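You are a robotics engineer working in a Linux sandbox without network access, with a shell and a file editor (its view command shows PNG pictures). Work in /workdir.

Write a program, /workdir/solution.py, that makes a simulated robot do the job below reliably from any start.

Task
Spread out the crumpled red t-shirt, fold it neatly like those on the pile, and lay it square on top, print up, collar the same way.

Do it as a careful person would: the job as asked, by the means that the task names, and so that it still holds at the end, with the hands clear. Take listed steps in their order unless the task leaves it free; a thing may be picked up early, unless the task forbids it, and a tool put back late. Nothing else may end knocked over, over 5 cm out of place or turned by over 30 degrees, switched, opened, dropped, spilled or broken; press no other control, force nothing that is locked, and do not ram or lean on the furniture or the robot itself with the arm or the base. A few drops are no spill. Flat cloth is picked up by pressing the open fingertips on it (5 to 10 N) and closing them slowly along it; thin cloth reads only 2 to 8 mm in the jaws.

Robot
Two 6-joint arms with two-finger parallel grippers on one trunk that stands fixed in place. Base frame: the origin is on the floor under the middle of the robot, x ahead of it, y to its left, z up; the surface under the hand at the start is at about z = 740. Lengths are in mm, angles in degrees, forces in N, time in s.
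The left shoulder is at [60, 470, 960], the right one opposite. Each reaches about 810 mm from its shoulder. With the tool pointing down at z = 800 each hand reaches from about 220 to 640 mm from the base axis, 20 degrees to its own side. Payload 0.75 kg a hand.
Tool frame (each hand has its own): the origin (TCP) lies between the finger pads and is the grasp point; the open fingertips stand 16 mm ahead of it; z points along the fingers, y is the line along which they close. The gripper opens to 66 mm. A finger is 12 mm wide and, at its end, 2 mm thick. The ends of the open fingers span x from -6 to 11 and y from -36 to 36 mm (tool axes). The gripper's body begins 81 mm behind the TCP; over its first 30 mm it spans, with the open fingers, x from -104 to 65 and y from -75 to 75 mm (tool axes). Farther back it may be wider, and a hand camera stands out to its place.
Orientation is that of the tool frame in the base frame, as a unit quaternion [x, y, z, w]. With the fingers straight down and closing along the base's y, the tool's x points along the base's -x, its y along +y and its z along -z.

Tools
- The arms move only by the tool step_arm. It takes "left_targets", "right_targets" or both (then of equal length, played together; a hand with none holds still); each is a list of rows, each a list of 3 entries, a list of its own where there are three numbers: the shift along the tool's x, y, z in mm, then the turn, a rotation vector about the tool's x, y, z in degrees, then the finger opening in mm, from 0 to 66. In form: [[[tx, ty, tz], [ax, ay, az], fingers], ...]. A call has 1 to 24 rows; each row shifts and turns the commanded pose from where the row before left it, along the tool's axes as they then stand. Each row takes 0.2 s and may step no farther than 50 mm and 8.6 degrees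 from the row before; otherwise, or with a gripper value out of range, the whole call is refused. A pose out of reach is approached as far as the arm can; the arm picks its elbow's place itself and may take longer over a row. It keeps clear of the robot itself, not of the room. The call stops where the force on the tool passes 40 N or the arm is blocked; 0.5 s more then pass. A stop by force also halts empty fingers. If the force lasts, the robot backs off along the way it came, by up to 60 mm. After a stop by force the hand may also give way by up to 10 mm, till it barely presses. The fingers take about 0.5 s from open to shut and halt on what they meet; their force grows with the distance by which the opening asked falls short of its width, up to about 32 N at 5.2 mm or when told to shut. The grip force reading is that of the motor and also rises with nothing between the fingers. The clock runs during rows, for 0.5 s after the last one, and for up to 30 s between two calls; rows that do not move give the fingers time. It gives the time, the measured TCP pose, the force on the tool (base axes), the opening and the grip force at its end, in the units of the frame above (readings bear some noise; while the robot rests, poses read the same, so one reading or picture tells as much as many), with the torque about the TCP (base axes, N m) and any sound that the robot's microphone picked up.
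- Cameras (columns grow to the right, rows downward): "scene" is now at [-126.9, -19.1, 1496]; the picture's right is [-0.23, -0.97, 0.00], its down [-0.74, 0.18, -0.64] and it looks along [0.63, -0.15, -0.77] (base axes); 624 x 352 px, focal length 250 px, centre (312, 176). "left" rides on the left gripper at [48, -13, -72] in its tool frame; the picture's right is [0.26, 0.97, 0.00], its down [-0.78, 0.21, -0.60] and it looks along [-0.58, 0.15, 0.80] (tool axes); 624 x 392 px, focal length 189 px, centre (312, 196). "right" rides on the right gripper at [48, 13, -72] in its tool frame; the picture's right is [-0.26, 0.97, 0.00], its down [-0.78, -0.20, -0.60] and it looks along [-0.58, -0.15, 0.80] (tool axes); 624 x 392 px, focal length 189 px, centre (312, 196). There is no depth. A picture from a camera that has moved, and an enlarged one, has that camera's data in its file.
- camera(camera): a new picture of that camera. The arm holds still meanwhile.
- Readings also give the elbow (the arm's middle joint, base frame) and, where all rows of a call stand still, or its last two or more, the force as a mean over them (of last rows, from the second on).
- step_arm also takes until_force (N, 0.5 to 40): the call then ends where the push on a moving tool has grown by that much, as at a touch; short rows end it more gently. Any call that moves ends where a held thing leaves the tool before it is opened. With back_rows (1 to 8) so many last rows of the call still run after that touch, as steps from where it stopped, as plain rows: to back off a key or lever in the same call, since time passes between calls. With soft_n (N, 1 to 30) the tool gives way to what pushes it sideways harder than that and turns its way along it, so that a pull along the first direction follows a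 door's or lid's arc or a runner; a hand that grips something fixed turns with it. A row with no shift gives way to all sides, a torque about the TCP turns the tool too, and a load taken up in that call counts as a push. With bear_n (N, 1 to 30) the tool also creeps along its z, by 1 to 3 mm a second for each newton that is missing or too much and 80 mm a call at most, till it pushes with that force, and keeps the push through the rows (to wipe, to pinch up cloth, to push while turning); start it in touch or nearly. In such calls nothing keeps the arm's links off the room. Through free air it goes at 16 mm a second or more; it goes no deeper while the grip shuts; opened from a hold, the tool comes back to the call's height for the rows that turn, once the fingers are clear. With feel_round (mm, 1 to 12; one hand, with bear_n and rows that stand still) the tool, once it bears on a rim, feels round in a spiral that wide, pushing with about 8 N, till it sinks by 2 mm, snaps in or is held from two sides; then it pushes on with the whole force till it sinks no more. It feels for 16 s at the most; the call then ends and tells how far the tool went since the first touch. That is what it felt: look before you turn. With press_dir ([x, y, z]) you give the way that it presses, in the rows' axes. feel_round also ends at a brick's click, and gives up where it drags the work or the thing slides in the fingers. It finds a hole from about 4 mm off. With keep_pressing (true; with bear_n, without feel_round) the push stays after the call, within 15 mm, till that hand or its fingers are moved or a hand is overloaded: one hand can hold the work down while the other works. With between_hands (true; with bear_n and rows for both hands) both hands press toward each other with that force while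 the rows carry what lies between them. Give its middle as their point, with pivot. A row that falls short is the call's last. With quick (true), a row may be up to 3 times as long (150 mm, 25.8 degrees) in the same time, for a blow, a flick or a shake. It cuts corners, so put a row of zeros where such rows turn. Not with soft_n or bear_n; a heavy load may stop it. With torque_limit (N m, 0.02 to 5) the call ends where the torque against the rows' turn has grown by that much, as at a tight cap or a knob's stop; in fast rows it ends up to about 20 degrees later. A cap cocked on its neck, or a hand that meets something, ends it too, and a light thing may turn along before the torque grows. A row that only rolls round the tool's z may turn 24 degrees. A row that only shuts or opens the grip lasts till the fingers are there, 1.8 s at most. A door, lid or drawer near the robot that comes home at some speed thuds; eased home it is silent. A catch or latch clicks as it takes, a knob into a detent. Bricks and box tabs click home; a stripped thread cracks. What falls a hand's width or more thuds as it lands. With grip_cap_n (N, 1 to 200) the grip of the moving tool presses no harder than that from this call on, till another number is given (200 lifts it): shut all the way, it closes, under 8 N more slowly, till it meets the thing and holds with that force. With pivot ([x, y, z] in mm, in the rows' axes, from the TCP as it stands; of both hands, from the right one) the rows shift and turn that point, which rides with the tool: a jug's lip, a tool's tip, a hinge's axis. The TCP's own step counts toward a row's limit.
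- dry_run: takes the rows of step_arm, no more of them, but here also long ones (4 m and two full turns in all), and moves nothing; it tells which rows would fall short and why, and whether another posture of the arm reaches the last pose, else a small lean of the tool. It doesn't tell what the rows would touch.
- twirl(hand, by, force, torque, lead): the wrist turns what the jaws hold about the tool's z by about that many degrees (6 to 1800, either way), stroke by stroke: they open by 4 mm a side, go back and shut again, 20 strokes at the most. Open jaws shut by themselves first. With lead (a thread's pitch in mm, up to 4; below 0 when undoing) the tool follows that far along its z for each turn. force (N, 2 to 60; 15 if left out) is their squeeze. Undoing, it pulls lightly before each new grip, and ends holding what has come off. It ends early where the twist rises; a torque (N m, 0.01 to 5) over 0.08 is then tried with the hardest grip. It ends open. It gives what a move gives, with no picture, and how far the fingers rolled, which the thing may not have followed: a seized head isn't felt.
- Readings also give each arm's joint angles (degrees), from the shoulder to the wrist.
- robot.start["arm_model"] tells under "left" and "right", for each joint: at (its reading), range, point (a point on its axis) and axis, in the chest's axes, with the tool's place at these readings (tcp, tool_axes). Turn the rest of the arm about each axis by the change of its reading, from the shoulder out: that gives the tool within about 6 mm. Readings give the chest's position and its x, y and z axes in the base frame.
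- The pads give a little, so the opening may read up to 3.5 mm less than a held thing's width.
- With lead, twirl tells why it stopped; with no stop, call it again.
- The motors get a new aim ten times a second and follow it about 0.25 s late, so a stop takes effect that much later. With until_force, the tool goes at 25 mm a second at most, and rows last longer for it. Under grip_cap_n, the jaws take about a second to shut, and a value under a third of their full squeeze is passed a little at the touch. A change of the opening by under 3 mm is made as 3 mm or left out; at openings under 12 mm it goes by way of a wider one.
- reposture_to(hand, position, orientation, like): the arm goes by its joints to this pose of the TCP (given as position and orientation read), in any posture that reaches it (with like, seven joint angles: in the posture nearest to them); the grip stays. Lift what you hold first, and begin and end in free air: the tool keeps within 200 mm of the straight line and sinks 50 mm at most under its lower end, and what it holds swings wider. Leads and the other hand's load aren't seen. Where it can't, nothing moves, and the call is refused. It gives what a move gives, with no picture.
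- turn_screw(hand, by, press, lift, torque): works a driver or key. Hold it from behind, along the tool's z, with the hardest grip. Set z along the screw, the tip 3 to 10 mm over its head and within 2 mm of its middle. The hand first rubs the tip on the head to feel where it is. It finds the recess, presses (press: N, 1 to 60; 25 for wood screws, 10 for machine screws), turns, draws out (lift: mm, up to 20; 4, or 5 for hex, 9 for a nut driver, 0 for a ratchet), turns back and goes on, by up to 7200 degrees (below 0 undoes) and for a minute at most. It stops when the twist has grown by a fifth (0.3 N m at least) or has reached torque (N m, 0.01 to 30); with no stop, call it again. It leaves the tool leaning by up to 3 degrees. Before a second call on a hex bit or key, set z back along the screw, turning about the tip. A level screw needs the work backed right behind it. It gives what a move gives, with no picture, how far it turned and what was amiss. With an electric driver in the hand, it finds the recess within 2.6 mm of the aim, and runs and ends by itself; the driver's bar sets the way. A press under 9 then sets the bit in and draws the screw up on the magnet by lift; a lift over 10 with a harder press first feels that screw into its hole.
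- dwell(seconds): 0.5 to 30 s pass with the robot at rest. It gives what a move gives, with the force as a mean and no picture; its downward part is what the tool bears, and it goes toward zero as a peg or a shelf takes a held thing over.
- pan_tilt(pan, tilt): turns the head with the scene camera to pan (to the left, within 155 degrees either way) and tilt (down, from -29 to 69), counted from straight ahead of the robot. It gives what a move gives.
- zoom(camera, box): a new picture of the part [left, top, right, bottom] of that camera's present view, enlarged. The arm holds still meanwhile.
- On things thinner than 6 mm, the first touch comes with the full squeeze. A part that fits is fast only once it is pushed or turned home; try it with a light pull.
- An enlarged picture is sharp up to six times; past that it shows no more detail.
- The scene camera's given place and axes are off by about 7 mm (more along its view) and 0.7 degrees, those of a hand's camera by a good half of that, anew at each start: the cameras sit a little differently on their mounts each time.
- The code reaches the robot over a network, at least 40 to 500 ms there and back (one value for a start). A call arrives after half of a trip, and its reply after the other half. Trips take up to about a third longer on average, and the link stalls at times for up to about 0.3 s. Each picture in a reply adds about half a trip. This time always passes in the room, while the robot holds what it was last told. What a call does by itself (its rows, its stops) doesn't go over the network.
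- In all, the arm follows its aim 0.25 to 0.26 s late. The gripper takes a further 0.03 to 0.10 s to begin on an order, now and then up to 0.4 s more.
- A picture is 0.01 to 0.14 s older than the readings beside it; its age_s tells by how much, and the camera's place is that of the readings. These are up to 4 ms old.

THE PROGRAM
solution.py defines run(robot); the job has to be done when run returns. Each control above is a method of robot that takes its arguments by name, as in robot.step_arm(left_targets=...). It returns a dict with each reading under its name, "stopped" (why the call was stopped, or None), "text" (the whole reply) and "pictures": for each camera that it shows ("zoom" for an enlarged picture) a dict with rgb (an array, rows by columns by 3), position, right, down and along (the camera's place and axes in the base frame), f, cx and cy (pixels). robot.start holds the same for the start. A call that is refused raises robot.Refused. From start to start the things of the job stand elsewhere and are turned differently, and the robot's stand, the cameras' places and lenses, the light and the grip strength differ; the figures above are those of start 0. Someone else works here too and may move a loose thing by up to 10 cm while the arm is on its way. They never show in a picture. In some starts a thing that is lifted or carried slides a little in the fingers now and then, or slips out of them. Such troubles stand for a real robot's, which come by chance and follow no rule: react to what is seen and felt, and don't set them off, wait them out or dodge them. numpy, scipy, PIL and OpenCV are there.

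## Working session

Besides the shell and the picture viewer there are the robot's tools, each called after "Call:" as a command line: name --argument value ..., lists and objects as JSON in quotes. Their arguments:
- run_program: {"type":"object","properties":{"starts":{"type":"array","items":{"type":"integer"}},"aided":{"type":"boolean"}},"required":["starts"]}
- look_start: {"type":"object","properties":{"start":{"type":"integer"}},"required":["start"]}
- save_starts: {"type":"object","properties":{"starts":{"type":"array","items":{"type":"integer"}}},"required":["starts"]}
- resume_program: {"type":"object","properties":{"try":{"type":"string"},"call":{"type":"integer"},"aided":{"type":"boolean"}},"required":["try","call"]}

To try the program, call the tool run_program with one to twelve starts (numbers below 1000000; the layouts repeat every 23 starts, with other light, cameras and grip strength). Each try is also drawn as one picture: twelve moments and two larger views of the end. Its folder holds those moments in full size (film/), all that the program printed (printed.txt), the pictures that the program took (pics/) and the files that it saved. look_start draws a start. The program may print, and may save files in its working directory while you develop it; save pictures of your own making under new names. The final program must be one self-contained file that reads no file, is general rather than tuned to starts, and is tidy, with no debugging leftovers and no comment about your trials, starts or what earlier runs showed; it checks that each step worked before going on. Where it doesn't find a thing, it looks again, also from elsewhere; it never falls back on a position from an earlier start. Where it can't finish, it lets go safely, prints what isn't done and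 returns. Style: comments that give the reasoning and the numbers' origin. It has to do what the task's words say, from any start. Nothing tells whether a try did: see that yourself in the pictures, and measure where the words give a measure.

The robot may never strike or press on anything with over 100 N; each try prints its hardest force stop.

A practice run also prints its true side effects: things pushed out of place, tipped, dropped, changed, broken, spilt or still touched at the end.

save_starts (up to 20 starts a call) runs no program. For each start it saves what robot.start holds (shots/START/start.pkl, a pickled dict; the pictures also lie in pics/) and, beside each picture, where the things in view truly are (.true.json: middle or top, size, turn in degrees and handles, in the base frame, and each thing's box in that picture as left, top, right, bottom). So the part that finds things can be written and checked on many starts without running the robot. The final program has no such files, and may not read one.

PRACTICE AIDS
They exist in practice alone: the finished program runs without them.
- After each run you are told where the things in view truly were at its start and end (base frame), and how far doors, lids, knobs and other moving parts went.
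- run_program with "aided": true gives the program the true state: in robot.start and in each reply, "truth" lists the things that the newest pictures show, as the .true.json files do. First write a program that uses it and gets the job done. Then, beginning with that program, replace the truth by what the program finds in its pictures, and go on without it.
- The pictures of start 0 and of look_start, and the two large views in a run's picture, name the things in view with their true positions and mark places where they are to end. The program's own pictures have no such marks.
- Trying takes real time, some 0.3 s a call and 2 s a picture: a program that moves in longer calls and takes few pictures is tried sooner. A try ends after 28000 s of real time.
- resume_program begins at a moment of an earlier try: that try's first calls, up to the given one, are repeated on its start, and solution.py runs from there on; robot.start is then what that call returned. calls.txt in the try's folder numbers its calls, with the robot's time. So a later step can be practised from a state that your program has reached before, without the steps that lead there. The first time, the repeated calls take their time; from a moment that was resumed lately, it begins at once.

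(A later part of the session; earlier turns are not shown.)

```bash
cd /workdir && sed -n 420,900p src/c_job.py
```

```text
    def fold_sleeves(self):
        """Carry each sleeve's tip across the back till its shoulder is folded at FOLD; the side comes along."""
        sight = self.find_shirt()
        if not self.lies_flat(sight, self.line):
            raise Spoilt('the shirt does not lie flat')
        line = self.line
        edge = line.local(outline(sight.mask))
        # The line heads for the robot, so the left hand's side is that of negative u.
        tips = {hand: edge[np.argmax(edge @ [-SIDE[hand], 0.15])] + [20 * SIDE[hand], -3] for hand in HANDS}
        self.pinch({hand: on_table(hand, line.place(*tips[hand]), line.heading) for hand in HANDS}, sight, 40)
        for hand, drop in zip(HANDS, (22, 29)):
            (u, v), sign = tips[hand], -SIDE[hand]
            outward = sign * line.axes[0]
            # The tip's mirror image, less the 35 mm that the jaws gather; 24 toward the collar keeps the side straight.
            self.turn_over({hand: (line.place(u, v), line.place(sign * (2 * FOLD + 35) - u, v + 24))}, drop)
            sight = self.glance(TABLE + 8)
            fold = np.median([(sight.edge(line.place(0, each), outward) - line.origin) @ outward for each in range(330, 385, 10)])
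            more = np.clip(2 * (fold - FOLD), 0, 70)
            LOG('fold at', fold, 'more', more)  #DEV
            self.carry({hand: Goal(self.arms.asked[hand].tip + vec(-more * outward + 4 * line.axes[1], -14))}, step=25)
            self.wipe_off({hand: -45 * outward})

    def look_at_strip(self):
        """The shirt with its sides folded in, and its outline in the frame of its middle line."""
        sight = self.find_shirt(TABLE + 8)
        top, low = (sight.sides(self.line, vs).mean(0) for vs in ((300, 330, 360), (60, 100, 140)))
        self.line = Frame(sight.edge(low, unit(low - top)), bearing(top - low))
        edge = self.line.local(outline(sight.mask))
        strip(sight, self.line); LOG('strip', self.line.origin.round(), round(self.line.heading, 1), 'length', edge[:, 1].max().round(), 'top', abs(edge[edge[:, 1] > 200, 0]).max().round(), 'all', abs(edge[:, 0]).max().round())  #DEV
        if edge[:, 1].max() < 360 or abs(edge[edge[:, 1] > 200, 0]).max() > 125:
            raise Spoilt('the sides are not folded in')
        return sight, edge

    def tuck_hem(self):
        """The sleeves' pull fades toward the hem and leaves it too wide: draw its flaps further in."""
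        for allowed in (98, 103):
            sight, edge = self.look_at_strip()
            line, edge = self.line, edge[edge[:, 1] < 75]
            goals, paths, wipes = {}, {}, {}
            for hand in HANDS:
                sign = -SIDE[hand]
                width, v = edge[np.argmax(sign * edge[:, 0])] * [sign, 1]
                LOG('hem', hand, width, v)  #DEV
                if width > 122:       # the corner has not come over: take it from the table
                    begin, end, v, yaw, wipe = width - 16, 48, max(v, 22), line.heading, 22
                elif width > allowed:  # a narrow flap lies on top: take it by its middle
                    begin = width - 0.6 * (HEM[0] - width)
                    end, v, yaw, wipe = max(begin - 2 * (width - FOLD + 2), 22), 42, line.heading + 90, 0
                else:
                    continue
                v = next((each for each in v + np.arange(0, 60, 6) if on_table(hand, line.place(sign * begin, each))), v)
                paths[hand] = line.place(sign * begin, v), line.place(sign * end, v)
                goals[hand], wipes[hand] = on_table(hand, paths[hand][0], yaw), -sign * wipe * line.axes[0]
            if not goals:
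                return
            self.pinch(goals, sight, 30)
            self.turn_over(paths, 12)
            self.wipe_off(wipes)

    def fold_in_half(self):
        """Bring the shoulders over the hem, and so far beyond it that the packet is as long as those on the pile."""
        sight, edge = self.look_at_strip()
        self.demand(abs(edge[:, 0]).max() < 108, 'the sides are not folded in neatly')
        line = self.line
        # Pinch 16 mm inside each corner of the shoulders, clear of the stiff neckband.
        points = {hand: sight.edge(side + 16 * SIDE[hand] * line.axes[0], line.axes[1]) - 16 * line.axes[1]
                  for hand, side in zip(HANDS, sight.sides(line, range(335, 375, 8))[::-1])}
        self.pinch({hand: on_table(hand, points[hand], line.heading - 110 * SIDE[hand], 22) for hand in HANDS}, sight, 35)
        span = np.linalg.norm(points[LEFT] - points[RIGHT])
        here = Frame((points[LEFT] + points[RIGHT]) / 2, line.heading + 180)
        self.length = here.local(line.origin)[1] + 16
        # The hem has to come to x = 575 for the hands to reach past it; lifting alone draws it in by 30.
        back = np.clip(line.origin[0] - 605, 0, here.origin[0] - 210)
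        self.carry(facing(here, span - 12, -0.3 * back, TABLE + 60, 105), facing(here, span - 14, -back, TABLE + 122, 100))
        sight = self.glance(TABLE + 6)
        aside, hem = here.local(sight.edge(sight.sides(line, (150, 170, 190)).mean(0), here.axes[1]))
        there = Frame(here.place(aside, 0), here.heading)
        # The top half gets half of what the shoulders pass the hem by; the bend and the hem's sliding along take 20.
        end = hem + np.clip(2 * (NEAT_SIZE[1] - 12) + 5 - self.length, 15, 90)
        LOG('length', self.length, 'back', back, 'hem', there.place(0, hem), 'end', there.place(0, end))  #DEV
        # Lower than 110 the sleeves drag and bunch up; much higher they swing out sideways.
        self.steer(*(facing(there, span - 2, -back + part * (end + back), TABLE + up, yaw)
                     for part, up, yaw in ((0.2, 115, 95), (0.5, 122, 88), (0.77, 92, 78), (0.93, 52, 70), (1, 21, 68))))
        SNAP(self, *WORK_BOX)  #DEV
        self.wipe_off({hand: 38 * here.axes[1] + 6 * SIDE[hand] * here.axes[0] for hand in HANDS})

    # ------------------------------------------------------------ onto the pile

    def look_at_packet(self):
        sight = self.find_shirt(TABLE + 13)
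        packet, size = fit_box(sight.mask, self.line.heading + 180, 3)
        LOG('packet', packet.origin.round(), round(packet.heading, 1), size.round(), 'out', sticks_out(sight.mask, packet, size), 'print', area(sight.printed))  #DEV
        if abs(size - NEAT_SIZE).max() > 55 or area(sight.printed) < 1500:
            raise Spoilt('the shirt is not folded in half')
        self.demand(abs(size - NEAT_SIZE).max() < 25 and sticks_out(sight.mask, packet, size) < 15, 'the packet is not neat')
        return sight, packet, size

    def lay_on_pile(self):
        """Carry the packet by both sides of its open end, through all layers, and lay it away from the robot."""
        _, packet, size = self.look_at_packet()
        self.look_at_pile()
        # The pile comes as near as leaves 35 mm for a finger beside the packet. The farther out it stands, the
        # more it is turned, which keeps it in the left hand's reach.
        heading = np.interp(self.pile.origin[0], [320, 470], [-2, 20])
        y = packet.origin[1] - size[0] / 2 - 35 - Frame([0, 0], heading + 5).place(*NEAT_SIZE / 2)[1]
        x = self.pile.origin[0] - (y - self.pile.origin[1]) * np.tan(np.radians(heading + self.pile.heading) / 2)
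        self.move_pile(Frame([x, y], heading), 22)
        sight, packet, size = self.look_at_packet()
        # The hem lies under the shoulders: the bend takes 32 of the length, and the pinch stays 25 short of the hem.
        tail = np.clip(self.length - 32 - size[1] - 25, 95, size[1] - 40)
        grip = tail - size[1] / 2
        span = size[0] - 58
        LOG('tail', tail, 'grip', packet.place(0, grip), 'span', span)  #DEV
        self.pinch(astride(packet, span + 16, grip, TABLE), sight, 66, inward=8)
        clear = PILE_TOP + tail + 40
        self.carry(*(astride(packet, span, grip - back, z) for back, z in ((10, TABLE + 70), (60, TABLE + 150), (90, clear))), step=30)
        pile = self.pile = find_pile(self.zoom(*PILE_BOX)) or self.pile
        LOG('pile at', self.pile.origin.round(), round(self.pile.heading))  #DEV
        end = grip - 6                   # the tail does not lie out fully, so the packet ends up this much farther
        self.steer(*(astride(pile, span, end - back * tail, z) for back, z in
                     ((0.97, clear), (0.92, PILE_TOP + tail), (0.45, PILE_TOP + 0.7 * tail), (0.06, PILE_TOP + 50), (0, PILE_TOP + 14))),
                   step=30)
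        LOG('at', [vec(pile.local(self.arms.tip(h)[:2]), self.arms.tip(h)[2] - PILE_TOP).round() for h in HANDS], 'end', end)  #DEV
        self.laid = True
        self.wipe_off({hand: 30 * SIDE[hand] * pile.axes[0] for hand in HANDS})

    def check_on_pile(self):
        """What is amiss with the shirt on the pile, if anything."""
        sight = self.find_shirt(PILE_TOP + 14, PILE_BOX)
        packet, size = fit_box(sight.mask, self.pile.heading, 3)
        edges = abs(self.pile.local(packet.origin)) + abs(size - NEAT_SIZE) / 2
        LOG('on pile', self.pile.local(packet.origin).round(), round(wrap(packet.heading - self.pile.heading), 1), size.round(), 'out', sticks_out(sight.mask, packet, size))  #DEV
        if edges.max() > 25 or abs(wrap(packet.heading - self.pile.heading)) > 12:
            return 'the shirt does not lie square on the pile'
        if abs(size - NEAT_SIZE).max() > 25 or sticks_out(sight.mask, packet, size) > 15:
            return 'the shirt on the pile is not folded neatly'
        return None

    # ------------------------------------------------------------ the whole

    def set_down(self):
        """Lower what is still held onto the middle of the table, and clear the hands."""
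        arms = self.arms
        holding = [hand for hand in HANDS if arms.holds(hand) and arms.tip(hand)[2] > TABLE + 70]
        empty = [hand for hand in HANDS if hand not in holding]
        if empty:
            self.let_go(*empty)
        if holding:
            span = np.linalg.norm(arms.tip(LEFT) - arms.tip(RIGHT)) * (len(holding) - 1)
            high = max(TABLE + 250, *(arms.tip(hand)[2] for hand in holding))
            arms.move(*({hand: Goal(vec(x, self.middle + 30 + SIDE[hand] * span / 2, z)) for hand in holding}
                        for x, z in ((520, high), (480, TABLE + 170), (self.near + 110, TABLE + 40))))
            self.let_go(*holding)

    def attempt(self, step):
        """Run a step; after a setback, clear the hands and give the setback."""
        try:
            step()
            return None
        except (Setback, self.robot.Refused) as setback:
            print('%s: %s' % (step.__name__, setback))
            LOG('SETBACK', step.__name__, setback)  #DEV
            for _ in range(2):
                with suppress(Setback, self.robot.Refused):
                    self.set_down()
                    break
            return setback

    def finish(self):
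        """Put the pile back in its place and say how the job stands."""
        amiss = self.check_on_pile() if self.laid else 'the shirt is not folded and on the pile'
        if not self.laid:
            with suppress(Setback):
                self.look_at_pile()
        self.move_pile(self.home, 22)
        print('Not done: %s.' % amiss if amiss else 'The shirt lies folded on the pile.')
        if np.linalg.norm(self.pile.origin - self.home.origin) > 50:
            print('Not done: the pile is not back in its place.')

    def do(self):
        steps = [self.prepare, self.spread_out, self.fold_sleeves, self.tuck_hem, self.fold_in_half, self.lay_on_pile]
        stage = setbacks = 0
        while stage < len(steps) and setbacks < 8 and not self.laid:
            setback = self.attempt(steps[stage])
            setbacks += setback is not None
            if setback is None:
                stage += 1
            elif isinstance(setback, Spoilt):
                stage, self.restarts = 1, self.restarts + (stage > 1)
        if self.home is None or (self.attempt(self.finish) and self.attempt(self.finish)):
            print('Not done: the job could not be finished.')


def run(robot):
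    Job(robot).do()
```

```bash
cd /workdir && cat src/dev_log.py exp/full.py exp/e36.py build.sh final.sh; ls
```

```text
# ---- dev logging
import time as _time, pickle as _pickle, os as _os
_T=[_time.time()]
def LOG(*a):
    with open('log.txt','a') as f: print(*a,file=f)
class Spy:
    def __init__(s,robot): s.r=robot; s.start=robot.start; s.Refused=robot.Refused; s.n=0; s.truth(robot.start)
    def truth(s,r):
        for t in r.get('truth') or []:
            if 'own_corners' in t: s.shirt=t; LOG('     truth',np.array(t['own_corners']).astype(int).tolist(),'neck',np.array(t['neck']).astype(int).tolist(),'open',t['lies_open'],'top',t['top_z'],'corners',np.array(t['corners']).astype(int).tolist())
            if t['name']=='folded green t-shirt' and t['centre'][2]>785: s.pile=t
    def __getattr__(s,name):
        def call(**kw):
            import sys
            r=getattr(s.r,name)(**kw); s.n+=1
            fr=sys._getframe(1); who=[]
            while fr and len(who)<2:
                if fr.f_code.co_name not in('play','move','run','<module>'): who.append(fr.f_code.co_name)
                fr=fr.f_back
            line=f"{s.n} t={r.get('clock','')} real={_time.time()-_T[0]:.0f} {name} {'<'.join(who)}"; _T[0]=_time.time()
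            if name=='step_arm':
                for h in HANDS:
                    if h+'_targets' in kw:
                        tip=np.array(r[h+'_position'])+Rot.from_quat(r[h+'_orientation']).apply(TIP)
                        line+=f" | {h[0]} {tip.round().astype(int).tolist()} F{np.round(r[h+'_contact_force']).astype(int).tolist()} gap {r[h+'_finger_gap']}/{r[h+'_grip_force']:.0f}"
                extra=[l for l in r['text'].split('\n') if not l.startswith(('left_','right_','chest','head','clock','left joints','right joints'))]
                if extra or r['stopped']: line+=f"\n    !! {r['stopped']} {extra}"
            LOG(line); s.truth(r); return r
        return call
def dump(j): _pickle.dump(dict(fix=j.fix.as_rotvec(),bias=j.arms.bias,pile=(j.pile.origin,j.pile.heading),near=j.near,middle=j.middle,view=j.view.__dict__),open('state.pkl','wb'))
def restore(robot,run):
    import glob
    d=_pickle.load(open(glob.glob('/workdir/runs/'+run+'*/state.pkl')[0],'rb')); j=Job(robot)
    j.fix=Rot.from_rotvec(d['fix']); j.home=j.pile=Frame(*d['pile']); j.near=d['near']; j.middle=d['middle']; j.view=Picture.__new__(Picture); j.view.__dict__=d['view']
    for h in HANDS: j.arms.correct(h,d['bias'][h])
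    dump(j); return j
def variant():
    import fcntl
    with open('/workdir/exp/queue','r+') as f:
        fcntl.flock(f,fcntl.LOCK_EX); L=f.read().strip().split('\n'); f.seek(0); f.truncate(); f.write('\n'.join(L[1:]+L[:1])+'\n')
    LOG('variant',L[0]); print(L[0]); return eval('dict('+L[0]+')')
def SNAP(j,low=(200,-520,740),high=(620,200,1050)): j.zoom(low,high)
def strip(s,f,vs=range(20,420,55)): LOG('   widths',[(v,)+tuple(round(f.local(s.edge(f.place(0,v),sg*f.axes[0]))[0]) for sg in(-1,1)) for v in vs])
def run(robot):
    robot=Spy(robot); j=Job(robot); j.restarts=2; j.do()
def drape(self, at, drop, way, end):
    self.carry(at(450, drop + 60), *(at(end - way * back, up) for back, up in ((drop + 8, drop + 32), (drop - 42, drop - 33), (60, 50), (20, 20), (0, 10))))
def flip_by_hem(self):
    sight=self.find_shirt(); corners=self.hem_corners(sight)
    hem = Frame((corners[LEFT] + corners[RIGHT]) / 2, bearing(corners[LEFT] - corners[RIGHT]) - 90)
    points = {hand: corners[hand] - [13 * SIDE[hand], 14] @ hem.axes for hand in HANDS}
    self.pinch({hand: on_table(hand, points[hand], hem.heading - 25 * SIDE[hand]) for hand in HANDS}, sight, 30)
    def at(x, height):
        return {hand: in_air(hand, [x, self.middle + SIDE[hand] * 132, TABLE + height], -25 * SIDE[hand]) for hand in HANDS}
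    self.arms.move({hand: Goal(vec(points[hand] - [40, 0], TABLE + 110)) for hand in HANDS})
    drape(self,at,418,-1,max(255,self.near-5)+20)
    self.wipe_off({hand: vec(-18, 10 * SIDE[hand]) for hand in HANDS})
def fold_under(self, hand, top=86, low=84):
    sight=self.find_shirt(); line=self.line; sign=SIDE[hand]; other=OTHER[hand]
    strip(sight,line)
    far=line.local(sight.edge(line.place(sign*top,300),line.axes[1]))[1]-14
    far=next(v for v in far-np.arange(0,90,3) if on_table(hand,line.place(sign*top,v)))
    near=line.local(sight.edge(line.place(sign*low,100),-line.axes[1]))[1]+12
    near=next(v for v in near+np.arange(0,90,3) if line.place(sign*low,v)[0]>max(258,self.near+10))
    points={hand:line.place(sign*top,far),other:line.place(sign*low,near)}
    LOG('under',hand,far,near,points)
    self.pinch({h:on_table(h,points[h],line.heading) for h in HANDS},sight,36)
    out=sign*line.axes[0]
    def at(back,up): return {h:Goal(vec(points[h]-back*out,TABLE+up),self.arms.asked[h].rot) for h in HANDS}
    way=[at(*a) for a in ((25,50),(150,172),(62,62),(32,22),(16,9))]
    self.carry(*way[:2]); SNAP(self,*WORK_BOX)
    self.carry(*way[2:],step=35); SNAP(self,*WORK_BOX)
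    self.wipe_off({h:25*out for h in HANDS})
def half_under(self):
    sight=self.find_shirt(TABLE+8)
    top, low = (sight.sides(self.line, vs).mean(0) for vs in ((300, 330, 360), (60, 100, 140)))
    line=self.line = Frame(sight.edge(low, unit(low - top)), bearing(top - low)); strip(sight,line)
    length=np.mean([line.local(sight.edge(line.place(u,300),line.axes[1]))[1] for u in (-72,72)])
    v=length-222
    sides=sight.sides(line,(v-15,v,v+15)); span=np.linalg.norm(sides[0]-sides[1])-32
    here=Frame(sides.mean(0),line.heading); LOG('half',length,v,span,here.origin,here.heading)
    self.pinch({h:on_table(h,here.place(SIDE[h]*span/2,0),line.heading-100*SIDE[h],22) for h in HANDS},sight,40)
    self.carry(facing(here,span-8,25,TABLE+50,95),facing(here,span-12,v-20,TABLE+v+5,85)); SNAP(self,*WORK_BOX)
    self.steer(*(facing(here,span-4,b,TABLE+up,yaw) for b,up,yaw in ((v-70,v-55,90),(62,62,95),(32,26,100),(16,14,100)))); SNAP(self,*WORK_BOX)
    self.wipe_off({h:-28*here.axes[1] for h in HANDS})
    self.length=length; self.line=Frame(line.origin,line.heading+180)
def run(robot):
    robot=Spy(robot); j=restore(robot,'032_start7'); j.restarts=2
    robot.step_arm(grip_cap_n=200,left_targets=[[[0,0,0],[0,0,0],40]],right_targets=[[[0,0,0],[0,0,0],40]]); j.make_room()
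    flip_by_hem(j)
    j.lies_flat(j.find_shirt(),Frame([268,j.middle],0))
    fold_under(j,RIGHT); fold_under(j,LEFT); half_under(j); j.look_at_packet()
#!/bin/bash
cd /workdir; cat src/[a-c]_*.py src/dev_log.py exp/$1.py > solution.py; python -m py_compile solution.py
#!/bin/bash
cd /workdir; cat src/[a-c]_*.py | grep -v '#DEV$' > solution.py; python -m py_compile solution.py
__pycache__
build.sh
exp
final.sh
pics
runs
shots
solution.py
src
start0
tools
view
```

```bash
cd /workdir && cat tools/looks.py tools/multi.py tools/log.sh; ls tools exp; ls -d runs/* 2>/dev/null | tail -30; ls -d */ 
```

```text
# usage: looks.py RUN cols pattern  -> pictures taken just before log lines that match
import sys; sys.path.insert(0,'/workdir/tools'); from vis import *
import re
def pics(run,pattern):
    d=glob.glob('/workdir/runs/'+run+'*')[0]; Z=sorted(f for f in os.listdir(d+'/pics') if f.endswith('zoom.png')); k=-1; out=[]
    for l in open(d+'/log.txt'):
        if re.match(r'\d+ t=\S* real=\d+ zoom',l): k+=1
        if re.search(pattern,l) and k>=0: out.append((Z[k][:3],l.strip()))
    return out
if __name__=='__main__':
    run=sys.argv[1]; ims=[]; L=pics(run,sys.argv[3]); L=eval('L['+(sys.argv[4] if len(sys.argv)>4 else ':')+']')
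    for n,l in L:
        p=pic(run+':'+n); g=S.Sight(p); c=Canvas(p,label=n+' '+l[:5],k=1.9,x1=760,y0=-300,y1=380); c.poly(S.outline(g.mask),(0,0,255))
        if l.startswith('spread'):
            f=g.find_yoke()
            for e,ok in zip(f.place(*S.EDGE.T),g.matches(f)): c.dot(e,(0,255,0) if ok else (255,255,255))
        ims.append(c.im)
    save('a',grid(ims,int(sys.argv[2])))
import sys; sys.path.insert(0,'/workdir/tools')
from lib import *
# usage: multi.py cols scale RUN:from[:to] ...
ims=[]
for a in sys.argv[3:]:
    r,lo,hi=(a.split(':')+['999'])[:3]
    for f in sorted(glob.glob(f'/workdir/runs/{r}*/pics/*.png')):
        n=int(os.path.basename(f).split('_')[0])
        if int(lo)<=n<=int(hi) and n>0:
            im=cv2.imread(f)[...,::-1].copy(); cv2.putText(im,f'{r}:{n}',(4,20),0,0.7,(255,255,0),2); ims.append(im)
save('a',grid(ims,int(sys.argv[1]),float(sys.argv[2]))); print(len(ims))
#!/bin/bash
# usage: log.sh run [from]
awk -v f=${2:-0} '/^[0-9]+ t=/{n=$1} n>=f' /workdir/runs/$1*/log.txt | sed 's/ corners.*//; s/step_arm //' | grep -v "zoom zoom" | awk '!(/truth/ && $0==p){print} /truth/{p=$0}' | cut -c1-230
exp:
base.py
c1.py
c_job_024.py
c_job_025.py
c_job_026.py
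c_job_027.py
c_job_028.py
c_job_029.py
c_job_030.py
c_job_031.py
c_job_035.py
e1.py
e2.py
e3.py
e33.py
e35.py
e36.py
e4.py
e5.py
e6.py
full.py
j1.py
j2.py
j3.py
j4.py
j5.py
p1.py
queue

tools:
dry.py
dry2.py
fake.py
lib.py
log.sh
looks.py
multi.py
orth.py
plan.py
sheet.py
starts.py
vis.py
runs/012_start9
runs/013_start0
runs/013_start21
runs/013_start4
runs/013_start9
runs/014_start0
runs/014_start4
runs/015_start0
runs/016_start0
runs/017_start0
runs/018_start0
runs/019_start0
runs/020_start0
runs/021_start0
runs/022_start0
runs/023_start0
runs/024_start0
runs/025_start0
runs/026_start0
runs/027_start0
runs/028_start0
runs/029_start0
runs/030_start0
runs/031_start0
runs/032_start6
runs/032_start7
runs/033_start7
runs/034_start7
runs/035_start7
runs/036_start7
__pycache__/
exp/
pics/
runs/
shots/
src/
start0/
tools/
view/
```

```bash
cd /workdir && python tools/looks.py 032_start7 4 'spread' && cp view/a.png view/b.png; grep -n "spread\|SETBACK" runs/032_start7/log.txt | cut -c1-170; grep -n "spread\|SETBACK" runs/032_start6/log.txt | cut -c1-170; cat tools/vis.py tools/lib.py
```

```text
41:spread [801.  60.] 178 yoke 0.23 neck 0.7 area 0.367052618566896 print 0.0
77:spread [ 188. -118.] 31 yoke 0.48 neck 0.35 area 0.5230815718268848 print 396.0
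113:spread [223. 173.] -37 yoke 0.73 neck 0.92 area 0.6110401472385897 print 0.0
134:spread [238. 103.] -18 yoke 0.44 neck 0.28 area 0.8717843064540497 print 0.0
170:spread [200. 154.] -36 yoke 0.44 neck 0.85 area 0.5846690565467606 print 156.0
208:spread [210. 173.] -40 yoke 0.65 neck 1.0 area 0.5845042372299367 print 0.0
233:spread [ 652. -195.] 126 yoke 0.48 neck 0.25 area 0.9301028747235842 print 0.0
267:SETBACK spread_out the shirt does not come to lie flat
277:spread [200. 162.] -39 yoke 0.52 neck 0.75 area 0.5629678464982762 print 60.0
298:spread [252. 129.] -33 yoke 0.46 neck 0.38 area 0.7918744076805802 print 0.0
336:spread [194. 149.] -38 yoke 0.6 neck 0.62 area 0.5441509744942107 print 0.0
357:spread [735. 122.] -177 yoke 0.27 neck 0.82 area 0.8428585163514497 print 0.0
376:SETBACK spread_out a move ended early: stopped in row 3 (left hand): the force on the tool passed its limit at 40 N (the readings are from after the stop); the comman
388:spread [734. 121.] -175 yoke 0.26 neck 0.7 area 0.8449462276978862 print 0.0
404:SETBACK spread_out a move ended early: stopped in row 3 (left hand): the force on the tool passed its limit at 45 N (the readings are from after the stop); the comman
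416:spread [734. 119.] -176 yoke 0.25 neck 0.72 area 0.8419245402227807 print 0.0
444:SETBACK spread_out a move ended early: stopped in row 3 (left hand): the force on the tool passed its limit at 40 N (the readings are from after the stop); the comman
456:spread [735. 119.] -177 yoke 0.26 neck 0.78 area 0.8398917686486189 print 0.0
469:SETBACK spread_out a move ended early: stopped in row 3 (left hand): the force on the tool passed its limit at 40 N (the readings are from after the stop); the comman
481:spread [735. 120.] -176 yoke 0.26 neck 0.72 area 0.8393698408120098 print 0.0
506:SETBACK spread_out a move ended early: stopped in row 3 (left hand): the force on the tool passed its limit at 42 N (the readings are from after the stop); the comman
518:spread [735. 117.] -177 yoke 0.25 neck 0.78 area 0.83741947889626 print 0.0
531:SETBACK spread_out a move ended early: stopped in row 3 (left hand): the force on the tool passed its limit at 40 N (the readings are from after the stop); the comman
543:spread [735. 119.] -177 yoke 0.26 neck 0.75 area 0.8380787561635556 print 0.0
559:SETBACK spread_out a move ended early: stopped in row 4 (left hand): the force on the tool passed its limit at 47 N (the readings are from after the stop); the comman
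32:spread [695. -20.] -173 yoke 0.31 neck 0.48 area 0.3455162278352356 print 0.0
78:spread [ 96. 189.] -50 yoke 0.6 neck 0.88 area 0.49102421470463004 print 0.0
86:SETBACK spread_out a move ended early: out of reach
96:spread [ 97. 189.] -50 yoke 0.6 neck 0.88 area 0.491189034021454 print 0.0
100:SETBACK spread_out a move ended early: out of reach
110:spread [ 97. 189.] -50 yoke 0.6 neck 0.88 area 0.49113409424917936 print 0.0
114:SETBACK spread_out a move ended early: out of reach
124:spread [ 96. 189.] -50 yoke 0.6 neck 0.88 area 0.4910791544769047 print 0.0
128:SETBACK spread_out a move ended early: out of reach
138:spread [ 97. 189.] -50 yoke 0.6 neck 0.88 area 0.49077698572939416 print 0.0
142:SETBACK spread_out a move ended early: out of reach
152:spread [ 97. 189.] -50 yoke 0.6 neck 0.88 area 0.4909967448184927 print 0.0
156:SETBACK spread_out a move ended early: out of reach
176:spread [ 97. 189.] -50 yoke 0.6 neck 0.88 area 0.48962325051162664 print 0.0
180:SETBACK spread_out a move ended early: out of reach
190:spread [ 97. 190.] -50 yoke 0.6 neck 0.88 area 0.49113409424917936 print 0.0
194:SETBACK spread_out a move ended early: out of reach
import sys; sys.path.insert(0,'/workdir/tools'); sys.path.insert(0,'/workdir')
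from lib import load,grid,save,glob,np,cv2
import time,types,os,pickle
S=types.ModuleType('S'); exec(''.join(open(f).read() for f in sorted(glob.glob('/workdir/src/[a-c]_*.py'))),S.__dict__)
def pic(a,fix=None):
    f=glob.glob('/workdir/runs/'+a.replace(':','*/pics/')+'*.png')[0]; d=load(f); st=os.path.dirname(f)+'/../state.pkl'
    if fix is None and os.path.exists(st): fix=S.Rot.from_rotvec(pickle.load(open(st,'rb'))['fix'])
    return S.Picture(d) if fix is None else S.Picture(d,fix)
class Canvas:
    def __init__(s,p,z=744,x0=200,x1=740,y0=-280,y1=400,k=1.25,label=''):
        s.x1,s.y1,s.k=x1,y1,k
        X,Y=np.meshgrid(np.arange(x1,x0,-k),np.arange(y1,y0,-k),indexing='ij'); s.im=p.sample(np.dstack([X,Y,X*0+z]))
        for x in range(-1000,1000,50):
            for y in range(-1000,1000,50): s.dot([x,y],(0,255,255),2 if x%100==0 and y%100==0 else 1)
        for x in range(300,800,100): cv2.putText(s.im,str(x),(1,s.px([x,0])[1]+4),0,.4,(255,255,255),1)
        for y in range(-500,600,100): cv2.putText(s.im,str(y),(s.px([0,y])[0]-12,s.im.shape[0]-3),0,.4,(255,255,255),1)
        cv2.putText(s.im,label,(30,14),0,.5,(255,255,0),1)
    def px(s,p): return (int(round((s.y1-p[1])/s.k)),int(round((s.x1-p[0])/s.k)))
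    def dot(s,p,c=(255,255,255),r=1): cv2.circle(s.im,s.px(p),r,c,-1)
    def poly(s,P,c=(255,255,255)): cv2.polylines(s.im,[np.array([s.px(p) for p in P])],True,c,1)
def yoke(p,label='',**k):
    t=time.time(); g=S.Sight(p); t1=time.time(); f=g.find_yoke(); m=g.matches(f)
    print(label,'%.2f %.2f s'%(t1-t,time.time()-t1),f.origin.round(),round(f.heading),'yoke %.2f neck %.2f all %.2f'%(m[S.YOKE].mean(),m[S.NECK].mean(),m.mean()),'print',S.area(g.printed),'area',S.area(g.mask))
    c=Canvas(p,label=label,**k); c.poly(S.outline(g.mask),(0,0,255))
    for e,ok in zip(f.place(*S.EDGE.T),m): c.dot(e,(0,255,0) if ok else (255,255,255))
    return c.im
if __name__=='__main__':
    save('a',grid([yoke(pic(a),a) for a in sys.argv[2:]],int(sys.argv[1])))
import json, numpy as np, cv2, glob, os
def load(path):
    path=path.replace('.png','').replace('.json','')
    j=json.load(open(path+'.json')); p={k:(np.array(v) if isinstance(v,list) else v) for k,v in j.items()}
    p['rgb']=cv2.imread(path+'.png')[...,::-1].copy(); return p
def proj(p,P):
    d=np.asarray(P,float)-p['position']; w=d@p['along']
    return np.stack([p['cx']+p['f']*(d@p['right'])/w,p['cy']+p['f']*(d@p['down'])/w],-1)
def back(p,uv,z):
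    uv=np.asarray(uv,float); r=p['along']+((uv[...,0:1]-p['cx'])*p['right']+(uv[...,1:2]-p['cy'])*p['down'])/p['f']
    return p['position']+r*((z-p['position'][2])/r[...,2:3])
def ortho(p,x0,x1,y0,y1,z=742,s=1.0):
    X,Y=np.meshgrid(np.arange(x1,x0,-s),np.arange(y1,y0,-s),indexing='ij')
    uv=proj(p,np.stack([X,Y,np.full_like(X,z)],-1)).astype(np.float32)-0.5
    return cv2.remap(p['rgb'],uv[...,0],uv[...,1],cv2.INTER_CUBIC)
def grid(ims,cols,scale=1.0):
    h=max(i.shape[0] for i in ims); w=max(i.shape[1] for i in ims)
    ims=[np.pad(i,((0,h-i.shape[0]),(0,w-i.shape[1]),(0,0))) for i in ims]
    while len(ims)%cols: ims.append(np.zeros_like(ims[0]))
    g=np.vstack([np.hstack(ims[r:r+cols]) for r in range(0,len(ims),cols)])
    return cv2.resize(g,None,fx=scale,fy=scale,interpolation=cv2.INTER_AREA) if scale!=1 else g
def save(name,im): cv2.imwrite('/workdir/view/'+name+'.png',np.ascontiguousarray(im[...,::-1]))
```

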